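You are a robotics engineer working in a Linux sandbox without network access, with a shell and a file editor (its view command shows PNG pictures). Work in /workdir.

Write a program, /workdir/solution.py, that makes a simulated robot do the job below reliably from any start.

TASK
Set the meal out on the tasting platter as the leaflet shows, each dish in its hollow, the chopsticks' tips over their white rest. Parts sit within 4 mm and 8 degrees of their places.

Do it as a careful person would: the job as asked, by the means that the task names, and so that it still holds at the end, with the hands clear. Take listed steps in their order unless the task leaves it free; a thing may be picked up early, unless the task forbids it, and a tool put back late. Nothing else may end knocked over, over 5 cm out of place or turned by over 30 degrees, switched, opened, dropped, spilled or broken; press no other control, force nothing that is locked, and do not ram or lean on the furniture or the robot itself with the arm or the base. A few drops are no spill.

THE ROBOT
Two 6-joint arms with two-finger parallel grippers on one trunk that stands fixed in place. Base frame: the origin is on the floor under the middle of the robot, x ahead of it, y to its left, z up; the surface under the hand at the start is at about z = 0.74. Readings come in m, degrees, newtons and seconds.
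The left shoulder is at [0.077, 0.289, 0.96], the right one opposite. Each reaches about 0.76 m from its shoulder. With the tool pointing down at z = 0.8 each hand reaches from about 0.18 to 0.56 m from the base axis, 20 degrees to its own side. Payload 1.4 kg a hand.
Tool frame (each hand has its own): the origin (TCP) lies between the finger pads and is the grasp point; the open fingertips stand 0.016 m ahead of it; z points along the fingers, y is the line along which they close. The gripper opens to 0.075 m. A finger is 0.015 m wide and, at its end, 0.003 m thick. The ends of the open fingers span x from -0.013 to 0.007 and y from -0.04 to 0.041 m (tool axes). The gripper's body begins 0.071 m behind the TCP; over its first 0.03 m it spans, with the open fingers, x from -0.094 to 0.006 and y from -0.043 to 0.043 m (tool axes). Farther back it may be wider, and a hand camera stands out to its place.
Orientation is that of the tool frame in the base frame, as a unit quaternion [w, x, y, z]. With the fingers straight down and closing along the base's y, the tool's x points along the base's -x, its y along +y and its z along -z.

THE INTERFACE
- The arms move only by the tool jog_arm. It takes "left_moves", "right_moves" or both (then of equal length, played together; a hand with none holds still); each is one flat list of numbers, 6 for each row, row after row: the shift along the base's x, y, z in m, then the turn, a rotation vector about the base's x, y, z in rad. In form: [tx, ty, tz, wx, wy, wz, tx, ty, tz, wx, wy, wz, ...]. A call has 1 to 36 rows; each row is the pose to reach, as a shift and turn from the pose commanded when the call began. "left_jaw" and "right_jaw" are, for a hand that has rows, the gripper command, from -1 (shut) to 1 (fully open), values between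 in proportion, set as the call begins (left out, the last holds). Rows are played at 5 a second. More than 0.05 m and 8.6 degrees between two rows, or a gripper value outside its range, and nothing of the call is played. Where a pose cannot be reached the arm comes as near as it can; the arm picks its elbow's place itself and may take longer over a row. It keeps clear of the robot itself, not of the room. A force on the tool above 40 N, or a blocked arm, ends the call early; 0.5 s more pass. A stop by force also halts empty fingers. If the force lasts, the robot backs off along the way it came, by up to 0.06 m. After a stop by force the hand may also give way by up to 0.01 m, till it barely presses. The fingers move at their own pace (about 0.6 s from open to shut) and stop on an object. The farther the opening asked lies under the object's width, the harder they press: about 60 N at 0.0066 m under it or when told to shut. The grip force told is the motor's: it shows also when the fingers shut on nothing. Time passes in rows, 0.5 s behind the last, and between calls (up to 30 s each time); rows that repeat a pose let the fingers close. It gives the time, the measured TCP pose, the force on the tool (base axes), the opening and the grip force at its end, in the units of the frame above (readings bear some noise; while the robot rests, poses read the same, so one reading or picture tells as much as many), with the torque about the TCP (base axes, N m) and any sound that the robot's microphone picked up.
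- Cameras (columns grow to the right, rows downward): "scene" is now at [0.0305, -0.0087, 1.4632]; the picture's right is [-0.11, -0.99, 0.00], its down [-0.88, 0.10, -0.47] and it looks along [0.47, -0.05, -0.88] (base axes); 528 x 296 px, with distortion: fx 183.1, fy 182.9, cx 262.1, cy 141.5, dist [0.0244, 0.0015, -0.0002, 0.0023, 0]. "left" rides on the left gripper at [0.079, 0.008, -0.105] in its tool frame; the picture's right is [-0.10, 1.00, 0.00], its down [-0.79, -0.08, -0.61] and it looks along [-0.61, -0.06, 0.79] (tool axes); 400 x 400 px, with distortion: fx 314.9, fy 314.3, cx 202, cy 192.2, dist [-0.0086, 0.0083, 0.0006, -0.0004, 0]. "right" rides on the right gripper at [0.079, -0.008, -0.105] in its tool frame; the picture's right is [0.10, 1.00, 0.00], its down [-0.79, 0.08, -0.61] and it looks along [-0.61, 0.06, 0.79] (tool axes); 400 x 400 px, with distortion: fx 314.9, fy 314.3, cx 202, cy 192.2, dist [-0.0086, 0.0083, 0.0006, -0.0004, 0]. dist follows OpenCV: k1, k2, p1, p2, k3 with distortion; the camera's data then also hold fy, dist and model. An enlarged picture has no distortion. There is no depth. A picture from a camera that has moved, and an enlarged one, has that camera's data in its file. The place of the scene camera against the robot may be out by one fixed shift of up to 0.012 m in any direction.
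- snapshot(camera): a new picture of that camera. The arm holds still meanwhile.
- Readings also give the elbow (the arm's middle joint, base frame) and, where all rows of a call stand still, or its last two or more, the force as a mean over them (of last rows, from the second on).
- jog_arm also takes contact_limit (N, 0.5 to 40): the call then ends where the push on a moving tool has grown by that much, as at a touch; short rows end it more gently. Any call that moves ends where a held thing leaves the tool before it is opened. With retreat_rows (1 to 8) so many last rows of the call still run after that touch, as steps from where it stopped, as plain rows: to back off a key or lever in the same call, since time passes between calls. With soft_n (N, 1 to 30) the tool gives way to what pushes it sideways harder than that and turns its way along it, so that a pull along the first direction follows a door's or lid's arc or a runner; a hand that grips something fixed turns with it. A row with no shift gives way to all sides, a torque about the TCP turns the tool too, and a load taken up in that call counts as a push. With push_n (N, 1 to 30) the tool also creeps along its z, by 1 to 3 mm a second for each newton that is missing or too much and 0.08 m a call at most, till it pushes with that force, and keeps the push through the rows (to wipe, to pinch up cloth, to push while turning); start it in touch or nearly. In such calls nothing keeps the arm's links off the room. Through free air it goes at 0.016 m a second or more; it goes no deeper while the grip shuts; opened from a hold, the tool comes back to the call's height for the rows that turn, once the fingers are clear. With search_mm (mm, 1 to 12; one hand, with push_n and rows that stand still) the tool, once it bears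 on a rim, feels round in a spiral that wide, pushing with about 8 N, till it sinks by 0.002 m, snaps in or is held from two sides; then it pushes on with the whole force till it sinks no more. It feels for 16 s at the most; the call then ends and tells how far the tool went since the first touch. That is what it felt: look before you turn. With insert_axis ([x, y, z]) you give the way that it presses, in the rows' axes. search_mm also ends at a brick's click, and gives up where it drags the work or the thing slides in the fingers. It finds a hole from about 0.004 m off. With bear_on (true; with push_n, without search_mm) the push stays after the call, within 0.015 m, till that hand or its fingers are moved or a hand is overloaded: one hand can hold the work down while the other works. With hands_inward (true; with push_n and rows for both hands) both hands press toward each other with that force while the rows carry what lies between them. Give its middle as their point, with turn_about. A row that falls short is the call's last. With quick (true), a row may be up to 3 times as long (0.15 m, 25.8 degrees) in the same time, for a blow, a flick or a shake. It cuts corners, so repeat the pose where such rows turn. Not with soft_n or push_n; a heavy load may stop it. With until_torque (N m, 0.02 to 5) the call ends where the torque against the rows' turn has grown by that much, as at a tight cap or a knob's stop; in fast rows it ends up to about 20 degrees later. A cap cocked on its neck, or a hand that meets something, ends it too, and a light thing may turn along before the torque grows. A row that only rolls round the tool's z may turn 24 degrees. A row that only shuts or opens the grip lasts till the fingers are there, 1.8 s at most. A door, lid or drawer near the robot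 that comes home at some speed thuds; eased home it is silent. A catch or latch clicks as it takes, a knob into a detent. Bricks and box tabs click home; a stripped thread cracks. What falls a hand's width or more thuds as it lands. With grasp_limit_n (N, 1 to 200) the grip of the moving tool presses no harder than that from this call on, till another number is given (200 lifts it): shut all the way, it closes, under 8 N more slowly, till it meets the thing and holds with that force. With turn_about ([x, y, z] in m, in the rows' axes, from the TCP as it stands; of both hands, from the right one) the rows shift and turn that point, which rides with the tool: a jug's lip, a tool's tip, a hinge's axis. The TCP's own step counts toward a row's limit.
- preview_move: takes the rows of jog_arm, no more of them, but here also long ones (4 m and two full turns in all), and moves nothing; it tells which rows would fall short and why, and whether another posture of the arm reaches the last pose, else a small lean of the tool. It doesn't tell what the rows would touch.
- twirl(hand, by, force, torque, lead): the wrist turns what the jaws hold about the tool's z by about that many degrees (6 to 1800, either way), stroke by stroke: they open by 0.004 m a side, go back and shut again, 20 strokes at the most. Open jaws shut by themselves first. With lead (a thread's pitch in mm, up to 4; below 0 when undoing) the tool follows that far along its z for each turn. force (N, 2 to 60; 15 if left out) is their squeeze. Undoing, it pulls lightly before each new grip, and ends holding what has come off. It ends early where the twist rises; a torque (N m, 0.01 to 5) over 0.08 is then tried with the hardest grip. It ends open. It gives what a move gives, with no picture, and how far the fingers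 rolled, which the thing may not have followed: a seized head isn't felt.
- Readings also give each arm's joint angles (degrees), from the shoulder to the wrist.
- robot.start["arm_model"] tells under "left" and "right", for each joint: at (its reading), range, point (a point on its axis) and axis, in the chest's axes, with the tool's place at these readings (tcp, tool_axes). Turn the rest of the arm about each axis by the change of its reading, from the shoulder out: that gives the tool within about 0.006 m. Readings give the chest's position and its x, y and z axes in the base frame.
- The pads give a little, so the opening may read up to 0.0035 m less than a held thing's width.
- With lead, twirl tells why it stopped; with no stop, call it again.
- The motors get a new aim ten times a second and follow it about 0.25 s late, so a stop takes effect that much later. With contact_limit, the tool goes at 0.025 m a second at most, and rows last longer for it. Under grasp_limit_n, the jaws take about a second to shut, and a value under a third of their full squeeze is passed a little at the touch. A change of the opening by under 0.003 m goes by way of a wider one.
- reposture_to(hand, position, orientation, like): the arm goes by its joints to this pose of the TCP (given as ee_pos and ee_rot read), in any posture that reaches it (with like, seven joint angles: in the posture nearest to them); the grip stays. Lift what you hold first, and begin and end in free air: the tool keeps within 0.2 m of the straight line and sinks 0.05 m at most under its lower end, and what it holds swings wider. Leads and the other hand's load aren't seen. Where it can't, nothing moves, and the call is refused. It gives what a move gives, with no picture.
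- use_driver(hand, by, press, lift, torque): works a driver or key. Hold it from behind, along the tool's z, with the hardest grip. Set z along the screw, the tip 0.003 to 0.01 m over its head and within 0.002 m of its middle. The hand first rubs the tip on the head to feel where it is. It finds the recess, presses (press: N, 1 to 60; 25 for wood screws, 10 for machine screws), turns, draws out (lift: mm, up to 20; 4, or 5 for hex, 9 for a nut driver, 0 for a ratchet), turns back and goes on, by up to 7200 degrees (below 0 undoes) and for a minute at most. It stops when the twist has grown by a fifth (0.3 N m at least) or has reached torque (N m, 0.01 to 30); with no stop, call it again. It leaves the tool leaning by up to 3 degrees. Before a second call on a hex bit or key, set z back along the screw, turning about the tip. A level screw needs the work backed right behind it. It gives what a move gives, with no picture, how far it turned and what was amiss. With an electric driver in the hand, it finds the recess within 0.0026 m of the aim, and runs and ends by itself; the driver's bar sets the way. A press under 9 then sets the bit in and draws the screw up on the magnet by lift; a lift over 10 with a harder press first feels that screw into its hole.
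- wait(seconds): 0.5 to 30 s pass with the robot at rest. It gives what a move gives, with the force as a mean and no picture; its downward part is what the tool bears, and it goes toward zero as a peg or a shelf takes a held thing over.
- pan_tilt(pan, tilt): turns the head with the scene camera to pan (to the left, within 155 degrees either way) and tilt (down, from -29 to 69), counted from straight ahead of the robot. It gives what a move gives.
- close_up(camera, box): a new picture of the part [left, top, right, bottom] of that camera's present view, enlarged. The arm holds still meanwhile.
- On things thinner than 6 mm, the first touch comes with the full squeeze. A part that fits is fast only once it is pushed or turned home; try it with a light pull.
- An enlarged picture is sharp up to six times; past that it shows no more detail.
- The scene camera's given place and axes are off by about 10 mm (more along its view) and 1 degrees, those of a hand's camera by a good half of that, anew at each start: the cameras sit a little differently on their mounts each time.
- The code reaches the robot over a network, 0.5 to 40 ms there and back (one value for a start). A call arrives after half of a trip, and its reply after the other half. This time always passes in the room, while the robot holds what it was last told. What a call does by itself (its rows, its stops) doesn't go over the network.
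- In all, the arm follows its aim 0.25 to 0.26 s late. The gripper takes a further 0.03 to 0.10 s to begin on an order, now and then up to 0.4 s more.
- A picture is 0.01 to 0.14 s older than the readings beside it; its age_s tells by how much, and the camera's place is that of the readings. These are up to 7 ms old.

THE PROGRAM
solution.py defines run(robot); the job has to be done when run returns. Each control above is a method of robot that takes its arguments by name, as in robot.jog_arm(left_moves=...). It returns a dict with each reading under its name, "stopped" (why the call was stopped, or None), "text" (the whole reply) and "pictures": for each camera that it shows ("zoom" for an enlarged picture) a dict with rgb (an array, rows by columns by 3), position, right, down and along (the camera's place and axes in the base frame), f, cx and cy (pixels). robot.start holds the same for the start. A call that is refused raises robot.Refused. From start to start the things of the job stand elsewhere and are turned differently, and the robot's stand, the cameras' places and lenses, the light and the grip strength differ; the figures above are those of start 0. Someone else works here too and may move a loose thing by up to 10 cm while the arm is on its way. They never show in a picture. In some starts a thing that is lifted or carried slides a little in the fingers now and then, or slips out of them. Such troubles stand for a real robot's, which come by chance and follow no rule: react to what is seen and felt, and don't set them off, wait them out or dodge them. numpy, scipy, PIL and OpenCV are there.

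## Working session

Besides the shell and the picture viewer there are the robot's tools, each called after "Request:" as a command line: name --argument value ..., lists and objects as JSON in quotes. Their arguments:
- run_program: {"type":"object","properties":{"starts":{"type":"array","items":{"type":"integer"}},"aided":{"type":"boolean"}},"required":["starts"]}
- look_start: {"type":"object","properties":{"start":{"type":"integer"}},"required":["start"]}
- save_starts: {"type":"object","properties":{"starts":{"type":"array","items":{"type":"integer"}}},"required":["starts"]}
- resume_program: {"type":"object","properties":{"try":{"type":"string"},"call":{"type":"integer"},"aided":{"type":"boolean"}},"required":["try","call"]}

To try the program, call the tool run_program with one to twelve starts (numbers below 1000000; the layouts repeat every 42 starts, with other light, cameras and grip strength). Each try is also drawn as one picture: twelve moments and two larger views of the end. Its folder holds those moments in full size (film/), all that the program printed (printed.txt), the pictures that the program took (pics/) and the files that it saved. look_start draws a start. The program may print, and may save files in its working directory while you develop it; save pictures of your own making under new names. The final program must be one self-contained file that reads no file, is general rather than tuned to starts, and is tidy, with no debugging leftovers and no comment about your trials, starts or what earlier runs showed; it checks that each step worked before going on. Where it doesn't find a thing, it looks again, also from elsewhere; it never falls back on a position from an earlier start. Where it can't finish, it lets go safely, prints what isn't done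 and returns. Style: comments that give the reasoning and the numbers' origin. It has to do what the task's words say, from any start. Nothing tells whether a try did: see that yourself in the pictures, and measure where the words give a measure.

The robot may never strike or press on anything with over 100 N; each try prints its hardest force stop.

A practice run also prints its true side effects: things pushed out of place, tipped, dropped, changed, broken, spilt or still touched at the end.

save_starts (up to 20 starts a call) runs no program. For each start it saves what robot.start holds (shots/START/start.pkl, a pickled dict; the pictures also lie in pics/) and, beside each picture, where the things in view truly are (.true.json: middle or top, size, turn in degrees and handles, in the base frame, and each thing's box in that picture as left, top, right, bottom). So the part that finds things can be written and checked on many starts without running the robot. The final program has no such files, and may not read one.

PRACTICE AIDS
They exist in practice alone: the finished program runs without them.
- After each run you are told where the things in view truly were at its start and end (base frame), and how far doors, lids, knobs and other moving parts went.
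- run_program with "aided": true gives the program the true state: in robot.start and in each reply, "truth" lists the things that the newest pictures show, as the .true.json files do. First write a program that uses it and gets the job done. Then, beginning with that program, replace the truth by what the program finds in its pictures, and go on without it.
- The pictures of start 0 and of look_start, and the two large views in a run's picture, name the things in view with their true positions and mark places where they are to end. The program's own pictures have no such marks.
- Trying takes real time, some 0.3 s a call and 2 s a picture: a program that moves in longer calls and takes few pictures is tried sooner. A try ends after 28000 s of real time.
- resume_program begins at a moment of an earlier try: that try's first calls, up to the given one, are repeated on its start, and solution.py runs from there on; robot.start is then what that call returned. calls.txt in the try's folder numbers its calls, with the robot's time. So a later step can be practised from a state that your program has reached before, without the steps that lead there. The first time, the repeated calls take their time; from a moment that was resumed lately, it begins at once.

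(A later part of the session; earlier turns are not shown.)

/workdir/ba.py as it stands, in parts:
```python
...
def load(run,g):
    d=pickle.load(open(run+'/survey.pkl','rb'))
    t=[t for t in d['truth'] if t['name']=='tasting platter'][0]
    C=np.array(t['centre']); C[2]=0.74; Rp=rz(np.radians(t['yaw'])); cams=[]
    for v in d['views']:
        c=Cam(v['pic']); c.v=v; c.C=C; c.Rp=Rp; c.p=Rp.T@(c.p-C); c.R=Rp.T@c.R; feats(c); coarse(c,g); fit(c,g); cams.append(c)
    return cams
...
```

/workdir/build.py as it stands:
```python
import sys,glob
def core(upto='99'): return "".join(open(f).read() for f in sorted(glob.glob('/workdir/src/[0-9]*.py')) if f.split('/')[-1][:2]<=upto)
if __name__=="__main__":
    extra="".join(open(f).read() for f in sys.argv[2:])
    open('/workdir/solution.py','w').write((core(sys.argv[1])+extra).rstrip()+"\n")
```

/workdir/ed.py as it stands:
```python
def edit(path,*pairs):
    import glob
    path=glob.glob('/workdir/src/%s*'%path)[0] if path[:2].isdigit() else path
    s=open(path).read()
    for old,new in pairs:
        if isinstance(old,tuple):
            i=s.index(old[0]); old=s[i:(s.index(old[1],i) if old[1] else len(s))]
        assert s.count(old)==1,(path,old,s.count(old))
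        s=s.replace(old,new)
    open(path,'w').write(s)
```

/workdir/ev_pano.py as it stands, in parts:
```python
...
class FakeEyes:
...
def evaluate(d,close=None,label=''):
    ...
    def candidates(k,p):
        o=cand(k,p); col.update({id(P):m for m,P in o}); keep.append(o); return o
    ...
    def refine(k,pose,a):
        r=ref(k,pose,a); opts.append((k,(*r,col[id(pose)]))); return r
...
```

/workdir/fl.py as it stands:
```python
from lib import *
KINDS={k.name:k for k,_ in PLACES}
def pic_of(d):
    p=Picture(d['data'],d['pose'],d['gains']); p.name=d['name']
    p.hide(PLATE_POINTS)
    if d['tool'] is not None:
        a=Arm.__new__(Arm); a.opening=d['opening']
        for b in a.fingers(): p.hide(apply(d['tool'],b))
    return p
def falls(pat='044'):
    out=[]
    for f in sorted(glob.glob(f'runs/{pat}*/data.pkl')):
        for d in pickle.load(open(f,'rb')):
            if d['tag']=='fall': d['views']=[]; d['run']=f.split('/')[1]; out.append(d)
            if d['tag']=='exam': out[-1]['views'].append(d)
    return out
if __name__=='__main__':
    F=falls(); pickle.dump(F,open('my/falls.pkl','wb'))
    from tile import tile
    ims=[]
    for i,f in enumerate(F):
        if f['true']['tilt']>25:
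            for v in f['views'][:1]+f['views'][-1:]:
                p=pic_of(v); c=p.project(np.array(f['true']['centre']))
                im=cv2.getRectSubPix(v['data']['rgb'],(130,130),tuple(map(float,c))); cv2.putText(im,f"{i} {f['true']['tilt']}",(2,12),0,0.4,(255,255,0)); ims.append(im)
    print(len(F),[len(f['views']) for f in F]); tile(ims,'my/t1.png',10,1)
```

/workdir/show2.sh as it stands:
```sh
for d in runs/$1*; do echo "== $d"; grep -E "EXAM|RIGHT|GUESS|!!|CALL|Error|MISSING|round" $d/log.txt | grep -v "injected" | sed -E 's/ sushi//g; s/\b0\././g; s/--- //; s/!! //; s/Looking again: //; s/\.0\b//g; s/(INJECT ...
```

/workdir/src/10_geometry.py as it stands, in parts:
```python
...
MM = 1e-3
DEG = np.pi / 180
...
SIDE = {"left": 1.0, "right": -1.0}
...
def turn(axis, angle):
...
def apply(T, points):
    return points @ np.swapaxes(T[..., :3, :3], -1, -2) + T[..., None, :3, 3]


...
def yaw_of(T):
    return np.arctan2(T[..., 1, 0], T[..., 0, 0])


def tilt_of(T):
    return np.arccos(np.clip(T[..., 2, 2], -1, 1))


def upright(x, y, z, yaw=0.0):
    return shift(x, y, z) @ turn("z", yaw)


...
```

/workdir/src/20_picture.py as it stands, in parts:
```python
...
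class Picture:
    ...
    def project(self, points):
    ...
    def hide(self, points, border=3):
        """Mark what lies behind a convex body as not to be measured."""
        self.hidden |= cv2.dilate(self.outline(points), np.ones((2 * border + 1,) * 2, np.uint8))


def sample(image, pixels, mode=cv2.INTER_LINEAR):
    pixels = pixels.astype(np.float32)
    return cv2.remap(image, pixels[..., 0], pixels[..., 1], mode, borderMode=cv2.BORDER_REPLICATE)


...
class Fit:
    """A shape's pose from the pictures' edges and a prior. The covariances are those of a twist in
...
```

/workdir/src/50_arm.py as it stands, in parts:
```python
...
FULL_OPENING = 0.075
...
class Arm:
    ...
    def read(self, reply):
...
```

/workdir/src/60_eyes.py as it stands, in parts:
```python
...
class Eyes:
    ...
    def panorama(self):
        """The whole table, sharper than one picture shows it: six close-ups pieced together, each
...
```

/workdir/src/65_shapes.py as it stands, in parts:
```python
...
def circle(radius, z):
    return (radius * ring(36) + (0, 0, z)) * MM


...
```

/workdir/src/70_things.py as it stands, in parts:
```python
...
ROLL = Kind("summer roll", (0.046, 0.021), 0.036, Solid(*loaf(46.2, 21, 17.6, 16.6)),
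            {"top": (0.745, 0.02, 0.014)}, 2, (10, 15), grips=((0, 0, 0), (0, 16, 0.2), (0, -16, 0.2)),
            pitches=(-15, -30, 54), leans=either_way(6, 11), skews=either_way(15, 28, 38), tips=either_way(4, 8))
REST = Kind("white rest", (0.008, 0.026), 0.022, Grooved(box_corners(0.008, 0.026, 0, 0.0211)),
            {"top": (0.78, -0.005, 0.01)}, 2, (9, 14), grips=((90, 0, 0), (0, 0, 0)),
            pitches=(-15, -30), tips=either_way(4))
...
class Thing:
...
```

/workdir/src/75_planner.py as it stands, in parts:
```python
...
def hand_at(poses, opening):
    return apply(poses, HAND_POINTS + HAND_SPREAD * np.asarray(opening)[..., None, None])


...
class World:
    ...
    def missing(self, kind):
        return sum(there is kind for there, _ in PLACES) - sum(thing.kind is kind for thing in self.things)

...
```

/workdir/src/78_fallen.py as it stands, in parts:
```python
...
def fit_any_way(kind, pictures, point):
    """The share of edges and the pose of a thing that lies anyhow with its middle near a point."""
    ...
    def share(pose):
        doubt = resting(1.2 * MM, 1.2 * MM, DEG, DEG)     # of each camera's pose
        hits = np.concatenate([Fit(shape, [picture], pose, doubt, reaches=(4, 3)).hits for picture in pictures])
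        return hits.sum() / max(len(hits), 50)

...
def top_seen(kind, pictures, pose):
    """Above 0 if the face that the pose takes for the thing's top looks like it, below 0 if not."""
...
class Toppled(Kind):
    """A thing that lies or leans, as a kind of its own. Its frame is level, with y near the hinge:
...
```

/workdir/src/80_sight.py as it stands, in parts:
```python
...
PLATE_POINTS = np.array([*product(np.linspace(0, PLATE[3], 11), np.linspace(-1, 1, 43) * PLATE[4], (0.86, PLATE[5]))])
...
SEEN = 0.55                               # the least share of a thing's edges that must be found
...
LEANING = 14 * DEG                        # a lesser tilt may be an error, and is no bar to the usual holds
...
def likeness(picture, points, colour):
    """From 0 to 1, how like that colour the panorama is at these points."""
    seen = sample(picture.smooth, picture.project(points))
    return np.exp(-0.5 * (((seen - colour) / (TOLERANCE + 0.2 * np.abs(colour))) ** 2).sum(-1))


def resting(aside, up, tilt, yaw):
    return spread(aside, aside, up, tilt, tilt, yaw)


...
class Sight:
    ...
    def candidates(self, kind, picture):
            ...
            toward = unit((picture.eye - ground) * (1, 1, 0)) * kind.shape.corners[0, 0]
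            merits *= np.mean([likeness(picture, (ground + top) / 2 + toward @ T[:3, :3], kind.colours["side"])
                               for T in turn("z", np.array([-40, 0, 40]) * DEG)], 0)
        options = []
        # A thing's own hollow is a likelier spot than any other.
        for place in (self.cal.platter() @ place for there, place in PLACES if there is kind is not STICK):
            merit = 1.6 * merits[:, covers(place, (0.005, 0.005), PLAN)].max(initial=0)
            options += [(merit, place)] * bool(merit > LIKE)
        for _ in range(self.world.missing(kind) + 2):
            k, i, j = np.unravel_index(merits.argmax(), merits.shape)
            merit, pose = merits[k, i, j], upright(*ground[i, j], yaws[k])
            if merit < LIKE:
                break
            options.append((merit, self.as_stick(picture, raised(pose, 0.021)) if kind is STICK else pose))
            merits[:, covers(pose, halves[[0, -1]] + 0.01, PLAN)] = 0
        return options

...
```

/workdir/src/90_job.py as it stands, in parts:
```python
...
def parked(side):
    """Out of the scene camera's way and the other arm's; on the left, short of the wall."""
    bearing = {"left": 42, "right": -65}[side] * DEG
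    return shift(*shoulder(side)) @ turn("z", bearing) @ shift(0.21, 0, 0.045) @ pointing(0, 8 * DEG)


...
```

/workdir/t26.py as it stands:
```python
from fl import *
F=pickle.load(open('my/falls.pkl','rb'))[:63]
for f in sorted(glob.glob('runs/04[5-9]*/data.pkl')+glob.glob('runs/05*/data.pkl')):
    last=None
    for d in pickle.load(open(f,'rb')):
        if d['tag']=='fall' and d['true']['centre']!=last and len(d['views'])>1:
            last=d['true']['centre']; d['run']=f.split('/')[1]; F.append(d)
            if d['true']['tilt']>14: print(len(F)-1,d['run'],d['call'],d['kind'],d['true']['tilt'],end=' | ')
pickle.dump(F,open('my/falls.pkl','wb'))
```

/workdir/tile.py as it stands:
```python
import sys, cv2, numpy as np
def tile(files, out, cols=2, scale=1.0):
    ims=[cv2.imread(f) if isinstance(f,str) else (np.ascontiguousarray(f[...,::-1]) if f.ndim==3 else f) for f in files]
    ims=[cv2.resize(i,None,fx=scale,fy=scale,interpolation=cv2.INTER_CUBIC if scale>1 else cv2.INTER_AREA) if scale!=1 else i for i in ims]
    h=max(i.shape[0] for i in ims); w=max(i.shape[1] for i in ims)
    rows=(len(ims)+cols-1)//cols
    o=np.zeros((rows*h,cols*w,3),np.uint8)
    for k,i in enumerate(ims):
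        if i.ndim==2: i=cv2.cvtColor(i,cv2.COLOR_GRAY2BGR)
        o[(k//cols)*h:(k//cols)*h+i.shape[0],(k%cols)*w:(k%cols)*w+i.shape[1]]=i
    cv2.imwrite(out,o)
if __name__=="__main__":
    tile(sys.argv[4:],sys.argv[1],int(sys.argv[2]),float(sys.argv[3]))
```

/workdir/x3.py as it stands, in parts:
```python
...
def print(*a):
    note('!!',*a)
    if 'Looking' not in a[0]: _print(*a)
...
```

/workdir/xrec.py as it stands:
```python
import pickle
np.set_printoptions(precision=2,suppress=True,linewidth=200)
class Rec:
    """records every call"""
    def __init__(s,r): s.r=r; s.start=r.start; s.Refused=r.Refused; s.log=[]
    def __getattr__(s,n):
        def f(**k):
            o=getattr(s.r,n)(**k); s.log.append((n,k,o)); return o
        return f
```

View /workdir/my/t1.png

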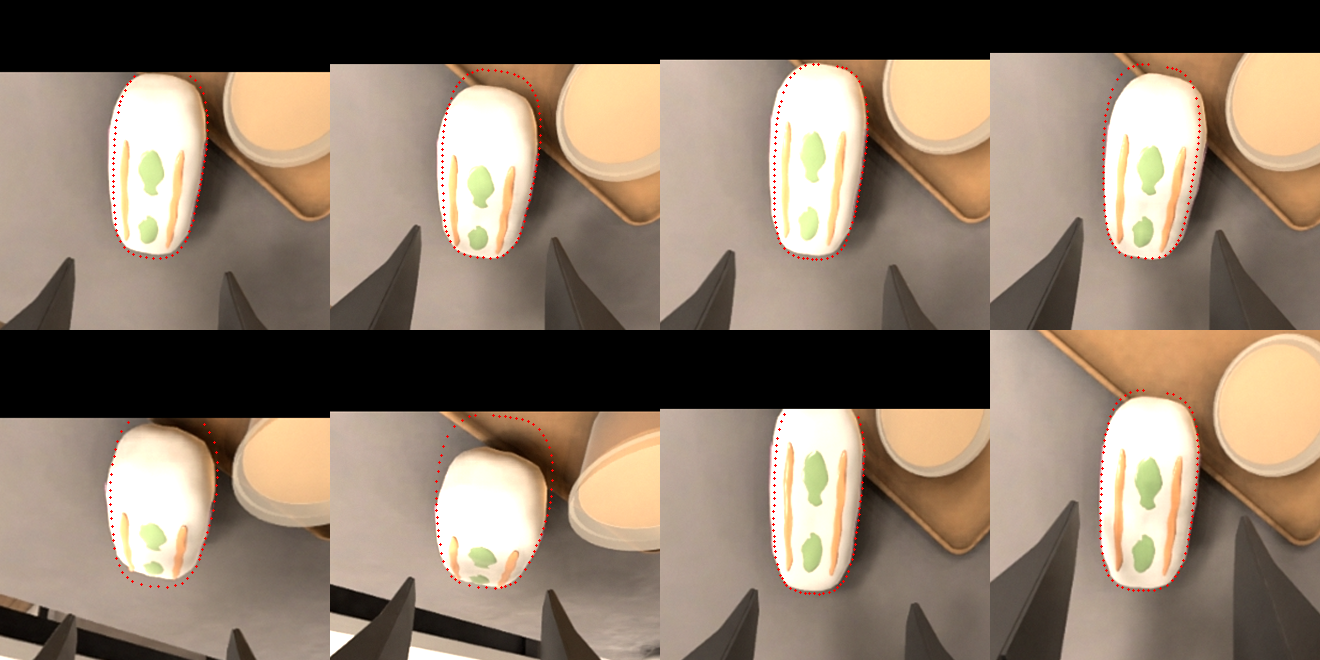

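```bash
cd /workdir; python3 t26.py >/dev/null; cat > t28.py <<'E'
from fl import *
from multiprocessing import Pool
cv2.setNumThreads(1)
F=pickle.load(open('my/falls.pkl','rb'))
def one(i):
    f=F[i]; k=KINDS[f['kind']]; t=f['true']; c=np.array(t['centre']); pics=[pic_of(v) for v in f['views']]; d=f['views'][-1]
    for o in (Thing(KINDS[n],p) for n,p in d['things']):
        if np.linalg.norm(o.middle-c)>0.04: [p.hide(o.hull,0) for p in pics]
    s,pose=fit_any_way(k,pics,c+0.004)
    if tilt_of(pose)<4*DEG and t['tilt']<4: return
    m=pose@k.middle; lev=upright(*(m-k.middle)[:3],yaw_of(pose))
    lev=Fit(k.shape,pics,lev,resting(2*MM,2*MM,0.5*DEG,2*DEG),reaches=(5,4)).pose
    hits=np.concatenate([Fit(k.shape,[p],lev,resting(1.2*MM,1.2*MM,DEG,DEG),reaches=(4,3)).hits for p in pics])
    return f"{i} {k.name[:6]} n{len(pics)} true {t['tilt']} got {tilt_of(pose)/DEG:.0f} {(pose[2,:2]/DEG).round()} sh {s:.2f} lev {hits.mean():.2f}"
with Pool(2) as P:
    for r in P.imap(one,[i for i,f in enumerate(F) if f['true']['tilt']<16 and len(f['views'])>1]):
        if r: print(r)
E
OMP_NUM_THREADS=1 python3 t28.py
```

```text
1 summer n4 true 10 got 13 [-7. 11.] sh 0.95 lev 0.80
33 sauce  n4 true 0 got 4 [ 4. -2.] sh 0.88 lev 0.87
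39 summer n4 true 15 got 13 [-13.   3.] sh 1.00 lev 0.59
40 cookie n4 true 10 got 11 [ 4. 10.] sh 0.93 lev 0.68
45 cucumb n4 true 12 got 13 [-1. 13.] sh 0.87 lev 0.61
51 nori s n4 true 14 got 12 [-8.  9.] sh 0.92 lev 0.63
54 nori s n4 true 9 got 9 [4. 8.] sh 0.95 lev 0.80
65 summer n4 true 0 got 5 [0. 5.] sh 0.97 lev 0.94
73 white  n4 true 0 got 10 [-10.   0.] sh 0.79 lev 0.77
76 sauce  n2 true 0 got 5 [-4.  2.] sh 0.97 lev 0.96
91 white  n4 true 11 got 0 [0. 0.] sh 0.00 lev nan
100 summer n4 true 13 got 11 [10.  5.] sh 0.98 lev 0.63
101 summer n4 true 0 got 7 [1. 7.] sh 0.96 lev 0.94
107 summer n4 true 11 got 9 [-3.  8.] sh 0.99 lev 0.93
112 summer n4 true 0 got 4 [0. 4.] sh 0.96 lev 0.95
118 summer n4 true 0 got 6 [-0.  6.] sh 0.75 lev 0.74
120 summer n4 true 12 got 10 [-8.  6.] sh 0.98 lev 0.64
121 summer n4 true 11 got 10 [10.  2.] sh 0.99 lev 0.64/workdir/t28.py:14: RuntimeWarning: Mean of empty slice.
  return f"{i} {k.name[:6]} n{len(pics)} true {t['tilt']} got {tilt_of(pose)/DEG:.0f} {(pose[2,:2]/DEG).round()} sh {s:.2f} lev {hits.mean():.2f}"
numpy/_core/_methods.py:144: RuntimeWarning: invalid value encountered in scalar divide
  ret = ret.dtype.type(ret / rcount)
```

```bash
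cd /workdir; cat > /tmp/e2.py <<'E'
from ed import edit
edit('78',(('''    pose = max(poses, key=share)''','''

# The channel in which'''),'''    pose = max(poses, key=share)
    pose = max((pose, pose @ turn("x", np.pi)), key=lambda way: top_seen(kind, pictures, way @ shape.pose))
    # A tilt of up to 10 degrees may be an error. A true one fits far better than the level pose.
    level = Fit(shape, pictures, upright(*pose[:3, 3], yaw_of(pose)), resting(2 * MM, 2 * MM, 0.5 * DEG, 2 * DEG)).pose
    if tilt_of(pose) < 20 * DEG and share(level) > share(pose) - 0.05:
        pose = level
    return max(map(share, poses)), pose @ shape.pose
'''))
edit('80',(('''            middle = pose @ kind.middle
''','''        elif thing.guessed:
            self.let'''),'''            moved = np.linalg.norm((pose - thing.pose) @ kind.middle) > 5 * MM
            if tilt_of(pose) > LEANING:
                thing.kind = Toppled(kind, pose)
                thing.pose = thing.kind.frame
            elif thing.guessed or moved or tilt_of(pose) > 3 * DEG:
                thing.pose = pose
'''),("# a lesser tilt may be an error, and is no bar to the usual holds","# a lesser tilt is no bar to the usual holds"),
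('''        panorama.hide(PLATE_POINTS)
''','''        for body in (PLATE_POINTS, *(hand_at(arm.pose, FULL_OPENING) for arm in self.eyes.arms.values())):
            panorama.hide(body)
'''))
E
PYTHONPATH=. python3 /tmp/e2.py; sed -n 26,52p src/78_fallen.py; cat > t29.py <<'E'
from lib import *
exec(open('src/90_job.py').read())
ims=[]
for run,call in (('047_start6',337),('046_start4',620)):
    d=[d for d in load(run) if d['tag']=='pano' and d['call']==call][0]; p=pic_of(d)
    for s in SIDE: p.hide(hand_at(parked(s),FULL_OPENING))
    im=d['data']['rgb'].copy(); im[cv2.Canny(p.hidden*255,10,20)>0]=(255,0,0)
    cv2.circle(im,tuple(p.project(np.array([0.255,-0.67,0.76])).astype(int)),10,(0,255,0)); ims.append(im)
tile(ims,'my/t1.png',1,0.7)
E
python3 t29.py
```

```text
def fit_any_way(kind, pictures, point):
    """The share of edges and the pose of a thing that lies anyhow with its middle near a point."""
    shape, maps = Reframed(kind.shape, shift(*-kind.middle[:3])), [edge_maps(picture) for picture in pictures]
    # It stands, or is tipped about one of its own axes. Only the pot's outline differs upside down.
    ways = [turn("z", yaw * DEG) @ turn(axis, tilt * DEG) for axis in ("x" if kind.half_x == kind.half_y else "xy")
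            for tilt in range(0, 181 if kind is POT else 91, 18) for yaw in range(0, 360, 15)
            if tilt or axis == "x" and yaw < 360 / len(kind.turns)]
    rough = sorted((sweep(shape, shift(*point) @ way, pictures, maps) for way in ways), key=lambda option: -option[0])
    poses = [Fit(shape, pictures, pose, resting(3 * MM, 3 * MM, 10 * DEG, 10 * DEG), reaches=(6, 5, 4, 4)).pose
             for _, pose in rough[:12]]
    poses += [pose @ turn("y", np.pi) for pose in poses if kind is REST]      # its grooves tell its top

    def share(pose):
        doubt = resting(1.2 * MM, 1.2 * MM, DEG, DEG)     # of each camera's pose
        hits = np.concatenate([Fit(shape, [picture], pose, doubt, reaches=(4, 3)).hits for picture in pictures])
        return hits.sum() / max(len(hits), 50)

    pose = max(poses, key=share)
    pose = max((pose, pose @ turn("x", np.pi)), key=lambda way: top_seen(kind, pictures, way @ shape.pose))
    # A tilt of up to 10 degrees may be an error. A true one fits far better than the level pose.
    level = Fit(shape, pictures, upright(*pose[:3, 3], yaw_of(pose)), resting(2 * MM, 2 * MM, 0.5 * DEG, 2 * DEG)).pose
    if tilt_of(pose) < 20 * DEG and share(level) > share(pose) - 0.05:
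        pose = level
    return max(map(share, poses)), pose @ shape.pose
```

View /workdir/my/t1.png

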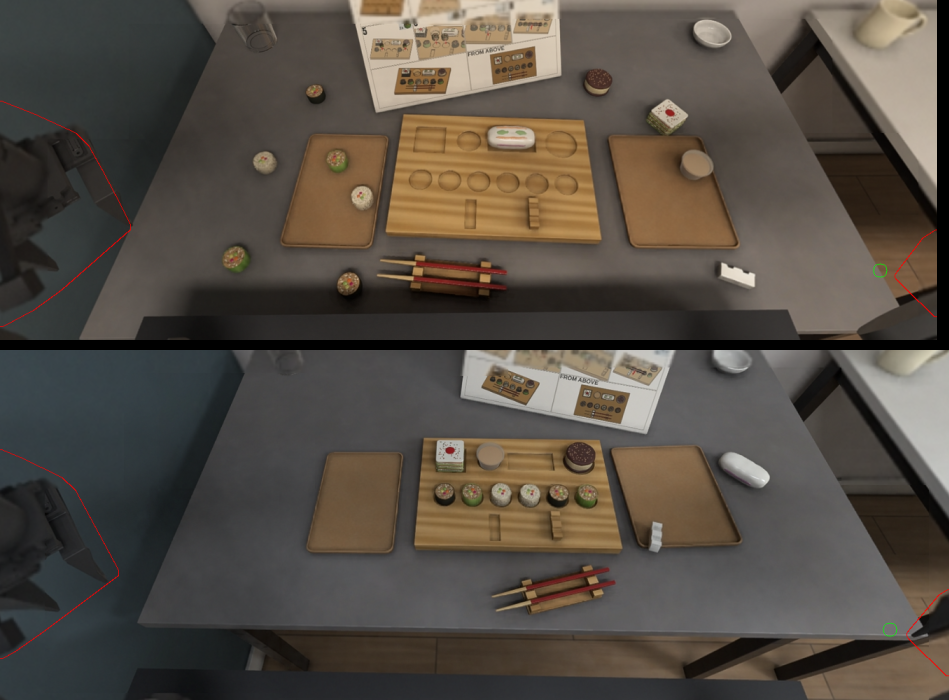

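```bash
cd /workdir; cat > /tmp/e2.py <<'E'
from ed import edit
edit('80',("panorama.hide(body)","panorama.hide(body, 3 if body is PLATE_POINTS else 20)"))
edit('80',('''        for body in (PLATE_POINTS, *(hand_at(arm.pose, FULL_OPENING) for arm in self.eyes.arms.values())):
            panorama.hide(body, 3 if body is PLATE_POINTS else 20)
''','''        panorama.hide(PLATE_POINTS)
        for arm in self.eyes.arms.values():
            panorama.hide(hand_at(arm.pose, FULL_OPENING), 20)
'''))
E
PYTHONPATH=. python3 /tmp/e2.py; OMP_NUM_THREADS=1 python3 t23.py "[1,33,39,40,54,65,73,101,107,120,121,72,22,32]"; python3 build.py 90 xrec.py x3.py; python3 -c "import solution"
```

```text
72 white  true 90 got 79 sh 0.81 WRONG cost 6.0 left pick [ 0 28] put [  0 -35] left 16 way 0.08 5s
22 cucumb true 180 got 179 sh 0.95 cost 12.2 left pick [ 0 20] put [  0 -46] left 113 way 0.07 5s
32 nori s true 180 got 179 sh 0.83 cost 20.5 right pick [0 0] put [-66   0] left 113 way 0.10 6s
```

Request:
run_program --starts '[150,152,156]' --aided true

```text
start 150: the program ran to its end; ended at 1004 s after 649 calls; force stops 0; side effects: none; picture: runs/048_start150/film.png
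truly, at the start (base frame, m): tasting platter middle [0.432, 0.018, 0.76], turned -94.0 degrees; nori sushi piece middle [0.275, 0.405, 0.752], turned 91.0 degrees; cucumber sushi piece middle [0.233, 0.267, 0.752], turned 39.0 degrees; sesame sushi piece middle [0.346, 0.363, 0.756], turned 29.0 degrees; sesame sushi piece middle [0.618, 0.291, 0.752], turned -123.0 degrees; nori sushi piece middle [0.58, 0.364, 0.752], turned 175.0 degrees; cucumber sushi piece middle [0.394, 0.272, 0.756], turned -44.0 degrees; lasagne square middle [0.427, -0.488, 0.758], turned 85.0 degrees; peanut sauce pot middle [0.242, -0.239, 0.756], turned 153.0 degrees; mint summer roll middle [0.39, -0.299, 0.762], turned -8.0 degrees; chopstick rest middle [0.236, -0.113, 0.751], turned 13.0 degrees; red chopstick middle [0.223, 0.094, 0.761], turned -87.0 degrees; red chopstick middle [0.247, 0.095, 0.761], turned -87.0 degrees; sushi tray middle [0.4, 0.31, 0.745], turned -90.0 degrees; chopstick holder middle [0.235, 0.08, 0.751], turned -87.0 degrees; takeaway tray middle [0.4, -0.325, 0.745], turned -90.0 degrees
truly, at the end (base frame, m): tasting platter middle [0.432, 0.018, 0.76], turned -94.0 degrees; nori sushi piece middle [0.418, 0.154, 0.771], turned 118.0 degrees; cucumber sushi piece middle [0.403, -0.115, 0.771], turned -25.0 degrees; sesame sushi piece middle [0.412, 0.045, 0.771], turned -106.0 degrees; sesame sushi piece middle [0.409, -0.009, 0.771], turned -172.0 degrees; nori sushi piece middle [0.405, -0.06, 0.771], turned 112.0 degrees; cucumber sushi piece middle [0.415, 0.1, 0.771], turned -62.0 degrees; lasagne square middle [0.505, 0.139, 0.777], turned 86.0 degrees; peanut sauce pot middle [0.503, 0.061, 0.774], turned 0.0 degrees; mint summer roll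 middle [0.496, -0.021, 0.777], turned 86.0 degrees; small cookie sandwich middle [0.49, -0.119, 0.776], turned 159.0 degrees; chopstick rest middle [0.349, 0.063, 0.77], turned -94.0 degrees; red chopstick middle [0.358, 0.023, 0.78], turned -94.0 degrees; red chopstick middle [0.334, 0.025, 0.78], turned -94.0 degrees; sushi tray middle [0.4, 0.31, 0.745], turned -90.0 degrees; takeaway tray middle [0.4, -0.325, 0.745], turned -90.0 degrees
The meal is set out.

start 152: the program ran to its end; ended at 958 s after 617 calls; force stops 0; side effects: none; picture: runs/048_start152/film.png
truly, at the start (base frame, m): tasting platter middle [0.533, -0.053, 0.76], turned -94.0 degrees; nori sushi piece middle [0.344, 0.388, 0.752], turned 34.0 degrees; cucumber sushi piece middle [0.569, 0.288, 0.756], turned 164.0 degrees; sesame sushi piece middle [0.354, 0.184, 0.752], turned -16.0 degrees; nori sushi piece middle [0.314, 0.271, 0.752], turned -52.0 degrees; cucumber sushi piece middle [0.481, 0.206, 0.756], turned -14.0 degrees; lasagne square middle [0.517, -0.419, 0.762], turned 39.0 degrees; small cookie sandwich middle [0.435, -0.33, 0.761], turned -90.0 degrees; chopstick rest middle [0.315, -0.346, 0.751], turned 92.0 degrees; red chopstick middle [0.314, 0.043, 0.761], turned -106.0 degrees; red chopstick middle [0.338, 0.037, 0.761], turned -106.0 degrees; chopstick holder middle [0.322, 0.026, 0.751], turned -106.0 degrees; sushi tray middle [0.5, 0.26, 0.745], turned -90.0 degrees
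truly, at the end (base frame, m): tasting platter middle [0.533, -0.053, 0.76], turned -94.0 degrees; nori sushi piece middle [0.522, 0.083, 0.771], turned -106.0 degrees; cucumber sushi piece middle [0.519, 0.029, 0.771], turned 115.0 degrees; sesame sushi piece middle [0.514, -0.025, 0.771], turned -39.0 degrees; sesame sushi piece middle [0.51, -0.077, 0.771], turned 10.0 degrees; nori sushi piece middle [0.507, -0.132, 0.771], turned -86.0 degrees; cucumber sushi piece middle [0.501, -0.186, 0.771], turned -34.0 degrees; lasagne square middle [0.609, 0.066, 0.777], turned 85.0 degrees; peanut sauce pot middle [0.604, -0.01, 0.774], turned -179.0 degrees; mint summer roll middle [0.597, -0.092, 0.777], turned -94.0 degrees; small cookie sandwich middle [0.591, -0.19, 0.776], turned -91.0 degrees; chopstick rest middle [0.451, -0.006, 0.77], turned 86.0 degrees; red chopstick middle [0.435, -0.046, 0.78], turned -94.0 degrees; red chopstick middle [0.46, -0.047, 0.78], turned -94.0 degrees; sushi tray middle [0.5, 0.26, 0.745], turned -90.0 degrees
The meal is set out.

start 156: the program ran to its end; ended at 700 s after 479 calls; force stops 0; side effects: none; picture: runs/048_start156/film.png
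truly, at the start (base frame, m): tasting platter middle [0.454, -0.122, 0.76], turned -86.0 degrees; nori sushi piece middle [0.487, 0.162, 0.756], turned 64.0 degrees; cucumber sushi piece middle [0.574, 0.169, 0.752], turned 123.0 degrees; sesame sushi piece middle [0.323, 0.237, 0.756], turned 89.0 degrees; sesame sushi piece middle [0.281, 0.129, 0.752], turned -66.0 degrees; nori sushi piece middle [0.606, 0.316, 0.752], turned -87.0 degrees; cucumber sushi piece middle [0.469, 0.35, 0.752], turned -85.0 degrees; lasagne square middle [0.395, -0.472, 0.762], turned -87.0 degrees; peanut sauce pot middle [0.519, -0.446, 0.76], turned 90.0 degrees; mint summer roll middle [0.439, -0.577, 0.758], turned 7.0 degrees; small cookie sandwich middle [0.438, -0.377, 0.761], turned 50.0 degrees; chopstick rest middle [0.28, -0.385, 0.751], turned -81.0 degrees; red chopstick middle [0.244, -0.023, 0.761], turned -84.0 degrees; red chopstick middle [0.267, -0.02, 0.761], turned -84.0 degrees; chopstick holder middle [0.257, -0.036, 0.751], turned -84.0 degrees; sushi tray middle [0.413, 0.205, 0.745], turned -88.0 degrees
truly, at the end (base frame, m): tasting platter middle [0.454, -0.122, 0.76], turned -86.0 degrees; nori sushi piece middle [0.424, 0.011, 0.771], turned 83.0 degrees; cucumber sushi piece middle [0.441, -0.257, 0.771], turned 67.0 degrees; sesame sushi piece middle [0.431, -0.097, 0.771], turned 47.0 degrees; sesame sushi piece middle [0.435, -0.15, 0.771], turned -16.0 degrees; nori sushi piece middle [0.439, -0.203, 0.771], turned -143.0 degrees; cucumber sushi piece middle [0.427, -0.043, 0.771], turned -125.0 degrees; lasagne square middle [0.511, 0.008, 0.777], turned 3.0 degrees; peanut sauce pot middle [0.517, -0.068, 0.774], turned 136.0 degrees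; mint summer roll middle [0.523, -0.151, 0.777], turned 94.0 degrees; small cookie sandwich middle [0.531, -0.25, 0.776], turned 114.0 degrees; chopstick rest middle [0.367, -0.087, 0.77], turned -86.0 degrees; red chopstick middle [0.382, -0.127, 0.78], turned -86.0 degrees; red chopstick middle [0.356, -0.128, 0.78], turned -86.0 degrees; sushi tray middle [0.414, 0.205, 0.745], turned -88.0 degrees; takeaway tray middle [0.45, -0.425, 0.745], turned -90.0 degrees
The meal is set out.
```

```bash
cd /workdir; sed -i 's/s\/Looking again: \/\/;/s\/Looking again: \/\/; s\/; the commanded.*\/\/; s\/ stopped in row.*hand\\):\/\/;/' show2.sh; sh show2.sh 048 1400; python3 tile.py my/t1.png 3 0.62 $(for d in runs/048*; do ls $d/pics/*zoom*.png | tail -7 | head -1; done); ls runs/048_start150/pics | tail -4
```

```text
== runs/048_start150
61 survey MISSING summer roll | round.. 72 round summer roll [25.5 -1.1 -] | 233 the summer roll is not where it was | 244 survey MISSING summer roll | 244 GUESSED summer roll [39.9 -86.8 ] 0 | 253 EXAM summer roll [43 -38.2] 4 .33 [71.6 -97.3 -16.2] tilt 126 true 0 | 253 the summer roll is not where it seemed to be | 264 survey MISSING summer roll | 264 GUESSED summer roll [40 -86.8 ] 0 | 273 EXAM summer roll [43 -38.2] 4 .34 [72 -97.4 -16.1] tilt 130 true 0 | 273 the summer roll is not where it seemed to be | 284 survey MISSING summer roll | 284 GUESSED summer roll [39.9 -51 ] 0 | 293 EXAM summer roll [43 -34.6] 4 .27 [17.1 -34.6 31.6] tilt 159 true 0 | 293 the summer roll is not where it seemed to be | 304 survey MISSING summer roll | round.. 321 round summer roll [3.6 .2 -.1] | 358 EXAM summer roll [39.3 -29.5] 4 .98 [3.3 .9 .1] tilt 0 true 0 | 
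649 The meal is set out. | 

== runs/048_start152
180 the summer roll is not where it was | 198 EXAM summer roll [76.4 -39.3] 3 .94 [-2.6 1.2 -.4] tilt 0 true 0 | 246 EXAM summer roll [59.8 -9.4] 4 .92 [-.9 -.1 .1] tilt 0 true 0 | 296 EXAM summer roll [59.9 -9.5] 4 .95 [-.9 -.8 .1] tilt 0 true 0 | 
617 The meal is set out. | 

== runs/048_start156
212 the nori is not where it was | 232 EXAM nori [58.8 38.5] 4 .95 [-2.1 -1 -1.2] tilt 1 true 0 | 
479 The meal is set out. | 

691_zoom.json
691_zoom.png
692_zoom.json
692_zoom.png
```

View /workdir/my/t1.png

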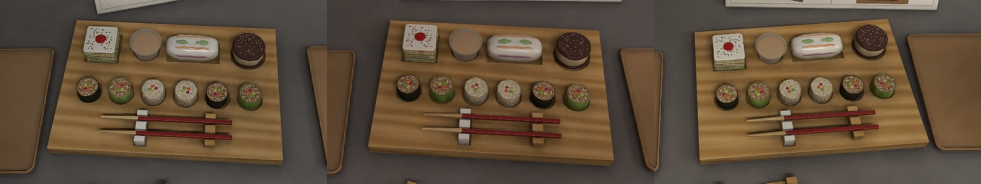

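```bash
cd /workdir; cat t12.py | head -30; cat > t29.py <<'E'
from lib import *
ims=[]
D=[d for d in load('048_start150') if d['tag']=='pano']; print([d['call'] for d in D])
for d in D[0],D[2],D[6]:
    p=pic_of(d); c=p.project(np.array([0.39,-0.33,0.76])); ims.append(cv2.getRectSubPix(d['data']['rgb'],(260,200),tuple(map(float,c))))
    print([(n[:6],(100*T[:2,3]).round()) for n,T in d['things'] if T[1,3]<-0.15])
tile(ims,'my/t1.png',3,1.7)
E
python3 t29.py
```

```text
from lib import *
C=pickle.load(open(glob.glob(f'runs/{sys.argv[1]}*/calls.pkl')[0],'rb'))
for i in eval(sys.argv[2]):
    n,k,o=C[i-1]
    if n!='jog_arm': print(i,n); continue
    s='right' if 'right_moves' in k else 'left'
    rows=np.array(k[s+'_moves']).reshape(-1,6)
    print(i,s[0],len(rows),'last',rows[-1,:3]*1e3,rows[-1,3:]/DEG,'pos',np.array(o[s+'_ee_pos'])*1e3,'q',np.array(o[s+'_joint angles']),'F',np.array(o[s+'_force']),'T',np.array(o[s+'_torque']), 'STOP' if o['stopped'] else '')
[15, 38, 61, 117, 143, 175, 203, 229, 244, 264, 284, 304, 349, 386, 412, 441, 468, 497, 536, 565, 595, 622, 649]
[('lasagn', array([ 43., -47.])), ('cookie', array([ 62., -36.])), ('sauce ', array([ 24., -23.]))]
[('lasagn', array([ 43., -48.])), ('cookie', array([ 62., -37.])), ('sauce ', array([ 25., -24.]))]
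[('cookie', array([ 62., -37.])), ('summer', array([ 42., -30.]))]
```

View /workdir/my/t1.png

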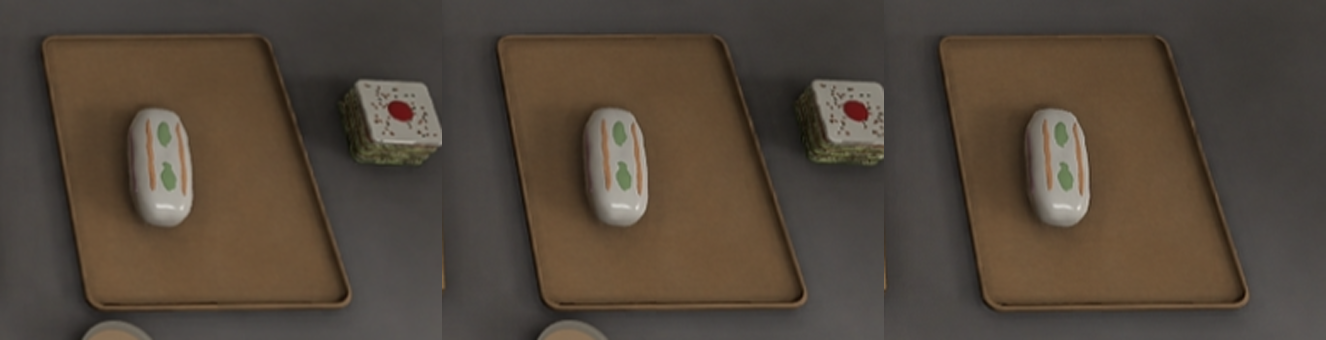

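```bash
cd /workdir; cat ev_pano.py; ls my/*.pkl -la | head -20
```

```text
from lib import *
import time,collections
class FakeEyes:
    def __init__(s,platter,g): s.gains={'scene':g}; s.cal=Calibration(); s.cal.put_platter(platter,1e-3)
def evaluate(d,close=None,label=''):
    if 'g2' not in d:
        p=pic_of(d); e=Eyes(None,None,None); e.balance_on_table(p); d['gains']=d['g2']=e.gains['scene']
    p=pic_of(d); ey=FakeEyes(d['platter'],d['gains']); w=World(ey.cal); s=Sight(ey,w); opts=[]
    ref=s.refine; cand=s.candidates; col={}
    def candidates(k,p):
        o=cand(k,p); col.update({id(P):m for m,P in o}); keep.append(o); return o
    s.candidates=candidates; keep=[]
    def refine(k,pose,a):
        r=ref(k,pose,a); opts.append((k,(*r,col[id(pose)]))); return r
    s.refine=refine; t0=time.time(); s.read_table(p,pic_of(close) if close else p); dt=time.time()-t0
    out=[]; E=[]; used=set()
    for t in d['truth']:
        k=kind_of(t)
        if not k: continue
        c=[x for x in w.things if x.kind is k]; x=min(c,key=lambda x:np.linalg.norm(x.middle-t['centre'])) if c else None
        e=(x.middle-t['centre'])*1e3 if x else np.full(3,99.); ey_=0 if k.round or not x else wrap(yaw_of(x.pose)-t['yaw']*DEG,2*np.pi/len(k.turns))/DEG
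        if np.linalg.norm(e)>9 or abs(e[2])>2.6 or abs(ey_)>5: out.append(f"{k.name} at {t['centre']} tilt {t['tilt']}: e {e.round(0)} {ey_:.0f} "+' '.join('%.2f/%.2f'%(r[0],r[2]) for kk,r in opts if kk is k))
        else: E.append((k.name,*[(r[0],r[2]) for kk,r in opts if r[1] is x.pose][0],*e,ey_))
    false=[(k.name,r[0],r[2]) for k,r in opts if not any(r[1] is x.pose for x in w.things) and not any(np.linalg.norm((r[1]@k.middle)[:3]-x.middle)<0.012 for x in w.things if x.kind is k)]
    if out: print(label,'%.1fs'%dt,'; '.join(out))
    return s,p,E,false
if __name__=='__main__':
    EE=[]; F=[]
    for f in sorted(f for a in sys.argv[1:] for f in glob.glob(a+'/data.pkl')):
        P=[d for d in pickle.load(open(f,'rb')) if d['tag']=='pano']
        for i in sorted({0,1%len(P),len(P)//2,len(P)-1}):
            s,p,E,false=evaluate(P[i],label=f.split('/')[1]+' %d'%i); EE+=E; F+=false
    for k in KINDS:
        a=np.array([e[1:] for e in EE if e[0]==k]); fs=['%.2f/%.2f'%x[1:] for x in sorted([x for x in F if x[0]==k and x[1]>0.5],key=lambda x:-x[2])]
        if len(a): print('%-15s'%k,len(a),'share',np.percentile(a[:,0],[0,10,50]),'col',np.percentile(a[:,1],[0,10,50]),'mean',a[:,2:].mean(0).round(1),'sd',a[:,2:].std(0).round(1),'false',*fs[:3])
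-rw-r--r-- 1 agent agent     12436 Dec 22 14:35 my/fallposes.pkl
-rw-r--r-- 1 agent agent 233851642 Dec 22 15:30 my/falls.pkl
-rw-r--r-- 1 agent agent       329 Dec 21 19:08 my/g.pkl
-rw-r--r-- 1 agent agent    109378 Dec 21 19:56 my/meas.pkl
```

```bash
cd /workdir; sed -i "s/s.gains={'scene':g};/s.gains={'scene':g}; s.arms={};/" ev_pano.py; cat > t30.py <<'E'
from ev_pano import *
D=[d for d in load('048_start150') if d['tag']=='pano']
d=D[2]; s,p,E,false=evaluate(d,label='x')
ims=[]
for m,pose in s.candidates(ROLL,p):
    sh,P=s.refine(ROLL,pose,p); print(m,pose[:3,3]*100,yaw_of(pose)/DEG,sh,P[:3,3]*100)
T=upright(0.39,-0.299,0.744,-8*DEG); sh,P=s.refine(ROLL,T,p); print(sh,P[:3,3]*100)
pts=apply(T,np.array([(x,y,0.024) for x in np.linspace(.04,-.04,9) for y in np.linspace(.018,-.018,7)])).reshape(9,7,3)
print(np.c_[sample(p.smooth,p.project(pts))[...,0],likeness(p,pts,ROLL.colours['top'])])
E
python3 t30.py; ls runs/*/data.pkl | wc -l; du -sh runs; df -h . | tail -1
```

```text
x 3.3s summer roll at [0.39, -0.299, 0.762] tilt 0: e [99. 99. 99.] 0 0.40/0.71 0.24/0.66 0.29/0.65
0.70842344 [ 79.6 -53.6  74. ] 135.0 0.4032258064516129 [ 79.44 -53.6   74.  ]
0.6586945 [ 82.8 -63.6  74. ] 0.0 0.23529411764705882 [ 82.84 -65.14  74.  ]
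0.6549234 [ 18.  -57.6  74. ] 97.5 0.288135593220339 [ 18.17 -57.89  74.  ]
33
5.4G	runs
/dev/vda        252G  7.1G   75G   9% /Traceback (most recent call last):
  File "/workdir/t30.py", line 7, in <module>
    T=upright(0.39,-0.299,0.744,-8*DEG); sh,P=s.refine(ROLL,T,p); print(sh,P[:3,3]*100)
                                              ~~~~~~~~^^^^^^^^^^
  File "/workdir/ev_pano.py", line 14, in refine
    r=ref(k,pose,a); opts.append((k,(*r,col[id(pose)]))); return r
                                        ~~~^^^^^^^^^^
KeyError: 140219684286704
```

```bash
cd /workdir; cat > /tmp/e2.py <<'E'
from ed import edit
edit('80',('''        for _ in range(self.world.missing(kind) + 2):
''','''        # Many things in the room are white, so the white kinds get more spare candidates.
        for _ in range(self.world.missing(kind) + (10 if kind in (ROLL, REST) else 3)):
'''))
edit('ev_pano.py',("    if out: print(","    RANK.extend((x.kind.name,sum(k is x.kind and r[0]<SEEN and r[2]>[q[2] for _,q in opts if q[1] is x.pose][0] for k,r in opts)) for x in w.things)\n    if out: print("),("class FakeEyes","RANK=[]\nclass FakeEyes"),("'false',*fs[:3])","'false',*fs[:3],'rank',np.bincount([r for n,r in RANK if n==k]))"),("sorted({0,1%len(P),len(P)//2,len(P)-1})","sorted({2%len(P),len(P)//2})"))
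E
PYTHONPATH=. python3 /tmp/e2.py; ls runs/*/data.pkl | tr '\n' ' ' | sed 's/runs\///g; s/\/data.pkl//g'; time python3 ev_pano.py 'runs/*' 2>&1 | cut -c1-230
```

```text
011_start4 013_start0 013_start3 013_start5 013_start7 020_start16 020_start17 025_start23 026_start27 040_start25 040_start41 040_start83 044_start0 044_start10 044_start12 044_start2 044_start5 044_start7 045_start1 045_start11 045_start4 045_start8 046_start1 046_start11 046_start4 046_start8 047_start2 047_start3 047_start5 047_start6 048_start150 048_start152 048_start156 Traceback (most recent call last):
  File "/workdir/ev_pano.py", line 33, in <module>
    for i in sorted({2%len(P),len(P)//2}):
                     ~^~~~~~~
ZeroDivisionError: integer modulo by zero
real	0m0.425s
user	0m0.568s
sys	0m0.042s
```

```bash
cd /workdir; time python3 ev_pano.py 'runs/013*' 'runs/02*' 'runs/040*' 'runs/04[5-8]*' 2>&1 | cut -c1-200; ls shots | wc -l; grep -l shots *.py
```

```text
020_start17 2 4.3s sesame sushi at [0.288, 0.267, 0.752] tilt 0: e [ 9. -4.  0.] 0 0.87/0.70 0.89/0.68 0.40/0.45 0.33/0.28 0.23/0.27; nori sushi at [0.359, 0.384, 0.752] tilt 0: e [ 8. -5.  0.] 0 0.85
025_start23 2 4.5s nori sushi at [0.279, 0.352, 0.752] tilt 0: e [9. 2. 0.] 0 0.92/0.56 0.95/0.55; sesame sushi at [0.342, 0.494, 0.752] tilt 0: e [9. 2. 0.] 0 0.84/0.71 0.85/0.70 0.34/0.51 0.39/0.30 
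025_start23 6 4.2s nori sushi at [0.279, 0.352, 0.752] tilt 0: e [9. 2. 0.] 0 0.93/0.58 0.95/0.54; sesame sushi at [0.342, 0.494, 0.752] tilt 0: e [9. 2. 0.] 0 0.81/0.70 0.85/0.70 0.39/0.52 0.39/0.29 
040_start25 2 4.3s cucumber sushi at [0.657, 0.439, 0.752] tilt 0: e [9. 5. 0.] 0 0.97/0.57 1.00/0.46; sesame sushi at [0.544, 0.334, 0.756] tilt 0: e [11.  5.  0.] 0 0.84/0.74 0.81/0.70 0.35/0.47 0.3
040_start25 22 4.7s nori sushi at [0.506, 0.199, 0.771] tilt 0: e [12.  5.  0.] 0 0.90/0.88 0.89/1.01 0.90/0.63 0.90/0.55; cucumber sushi at [0.657, 0.439, 0.752] tilt 0: e [9. 5. 0.] 0 1.00/0.57 1.00
040_start41 2 4.3s nori sushi at [0.466, 0.306, 0.756] tilt 0: e [-17.   0.   1.] 0 0.97/0.66 0.87/0.56 1.00/0.17; cucumber sushi at [0.22, 0.345, 0.752] tilt 0: e [-17.  -0.   1.] 0 0.98/0.49 1.00/0.
040_start41 24 4.7s nori sushi at [0.391, 0.183, 0.771] tilt 0: e [-17.   1.   0.] 0 0.88/0.92 0.91/0.98 0.89/0.61 0.85/0.58 0.97/0.14; cucumber sushi at [0.22, 0.345, 0.752] tilt 0: e [-15.   0.   1.
040_start83 2 4.6s nori sushi at [0.466, 0.306, 0.756] tilt 0: e [-16.   0.   1.] 0 0.89/0.63 0.94/0.62 1.00/0.23; cucumber sushi at [0.22, 0.345, 0.752] tilt 0: e [-16.  -0.   0.] 0 1.00/0.49 1.00/0.
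040_start83 22 4.8s nori sushi at [0.39, 0.183, 0.771] tilt 0: e [-14.   2.   0.] 0 0.93/0.89 0.93/1.03 0.95/0.64 0.95/0.55 1.00/0.18 0.42/0.16; cucumber sushi at [0.22, 0.345, 0.752] tilt 0: e [-14. 
045_start1 1 4.3s nori sushi at [0.516, 0.338, 0.756] tilt 0: e [-14.  -6.   0.] 0 0.92/0.65 0.89/0.47; cucumber sushi at [0.464, 0.412, 0.756] tilt 0: e [-13.  -7.   0.] 0 0.93/0.53 0.98/0.50; sesame
045_start11 1 4.5s nori sushi at [0.677, 0.316, 0.752] tilt 0: e [11. -3.  0.] 0 0.89/0.48 0.95/0.46; cucumber sushi at [0.444, 0.517, 0.752] tilt 0: e [14. -2.  0.] 0 0.97/0.50 0.98/0.36 0.36/0.14; s
045_start11 2 4.2s nori sushi at [0.677, 0.316, 0.752] tilt 0: e [ 9. -3.  0.] 0 0.91/0.51 0.95/0.42; cucumber sushi at [0.444, 0.517, 0.752] tilt 0: e [12. -3.  0.] 0 0.98/0.49 1.00/0.32 0.43/0.16; s
045_start8 1 4.2s nori sushi at [0.565, 0.284, 0.752] tilt 0: e [-1. -9.  0.] 0 0.90/0.55 0.95/0.52; summer roll at [0.476, -0.285, 0.762] tilt 0: e [-6. -7.  0.] -0 0.47/0.68 0.96/0.65 0.01/0.57 0.32
046_start1 2 4.1s nori sushi at [0.516, 0.338, 0.756] tilt 0: e [-9. -0.  0.] 0 0.89/0.62 0.89/0.48
046_start1 13 4.4s sauce pot at [0.535, 0.111, 0.774] tilt 0: e [-9. -0.  1.] 0 0.90/1.50 0.89/0.94 0.03/0.35 0.14/0.34 0.22/0.32
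046_start11 2 4.1s nori sushi at [0.677, 0.316, 0.752] tilt 0: e [ 9. -3.  0.] 0 0.89/0.49 0.94/0.44; cucumber sushi at [0.444, 0.517, 0.752] tilt 0: e [12. -3.  0.] 0 0.97/0.49 0.97/0.32 0.36/0.15; s
046_start11 18 4.5s nori sushi at [0.455, 0.2, 0.771] tilt 0: e [11. -2.  1.] 0 0.85/0.77 1.00/1.01 1.00/0.63 0.88/0.48 0.48/0.17; cucumber sushi at [0.454, 0.146, 0.771] tilt 0: e [10. -2.  1.] 0 0.8
046_start8 19 4.1s sauce pot at [0.562, -0.211, 0.765] tilt 65: e [99. 99. 99.] 0 0.36/0.32 0.15/0.31 0.17/0.27 0.18/0.27; summer roll at [0.464, -0.44, 0.765] tilt 13: e [ 9. -1. -7.] -10 0.39/0.68 1
047_start6 2 4.6s nori sushi at [0.227, 0.191, 0.752] tilt 0: e [8. 6. 0.] 0 0.92/0.49 0.96/0.32; cucumber sushi at [0.271, 0.387, 0.752] tilt 0: e [6. 6. 0.] 0 1.00/0.53 0.92/0.49; sesame sushi at [0
047_start6 9 4.5s nori sushi at [0.227, 0.191, 0.752] tilt 0: e [8. 7. 0.] 0 0.93/0.52 0.95/0.33; cucumber sushi at [0.271, 0.387, 0.752] tilt 0: e [7. 6. 0.] 0 1.00/0.52 0.86/0.48; sesame sushi at [0
048_start156 2 5.2s cucumber sushi at [0.574, 0.169, 0.752] tilt 0: e [-9.  4.  0.] 0 0.98/0.53 1.00/0.48; nori sushi at [0.606, 0.316, 0.752] tilt 0: e [-10.   3.   0.] 0 0.75/0.62 0.89/0.55; cucumbe
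048_start156 9 5.5s cucumber sushi at [0.574, 0.169, 0.752] tilt 0: e [-8.  4.  0.] 0 0.98/0.52 1.00/0.48; cucumber sushi at [0.469, 0.35, 0.752] tilt 0: e [-9.  3.  1.] 0 0.98/0.52 1.00/0.48; sauce p
nori sushi      69 share [0.75 0.83 0.92] col [0.42 0.45 0.53] mean [-1.  -0.8  0.5  0. ] sd [4.1 2.4 0.  0. ] false 1.00/0.23 1.00/0.20 1.00/0.18 rank [100]
cucumber sushi  70 share [0.83 0.86 0.98] col [0.24 0.39 0.49] mean [ 0.1 -1.1  0.5  0. ] sd [4.1 2.1 0.  0. ] false rank [100]
sesame sushi    71 share [0.69 0.76 0.84] col [0.42 0.58 0.71] mean [-0.7 -0.7  0.5  0. ] sd [4.  2.3 0.  0. ] false 0.53/0.23 0.58/0.18 0.53/0.18 rank [96  4]
lasagne         38 share [0.89 0.93 0.98] col [0.4  0.48 0.61] mean [-0.   0.6 -0.   1.2] sd [4.1 2.3 0.  0.6] false rank [50]
sauce pot       36 share [0.78 0.86 0.9 ] col [0.36 0.79 0.87] mean [-0.6  1.2  0.5  0. ] sd [4.4 2.3 0.  0. ] false 0.52/0.31 0.51/0.29 rank [49]
cookie          38 share [0.91 0.92 0.96] col [0.62 0.84 0.88] mean [0.  1.8 0.  0. ] sd [4.4 2.2 0.  0. ] false 0.51/0.25 rank [50]
summer roll     37 share [0.86 0.94 1.  ] col [0.62 0.63 0.66] mean [-0.2  0.8 -0.1 -0.2] sd [4.3 2.4 0.4 0.7] false 0.51/0.71 0.54/0.64 0.53/0.60 rank [28 16  3  3]
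white rest      36 share [0.67 0.74 0.92] col [0.57 0.59 0.68] mean [-0.4  1.2 -0.  -0.2] sd [3.9 2.2 0.  1.4] false 0.60/0.55 0.63/0.51 0.52/0.50 rank [50]
chopstick       71 share [0.91 0.98 1.  ] col [0.26 0.52 0.67] mean [-0.3  0.8 -0.1  0.2] sd [3.6 1.7 0.1 0.4] false rank [100]
40
fake.py
mk.py
plan_test.py
t13.py
t14.py
real	3m53.154s
user	6m11.685s
sys	0m1.345s
```

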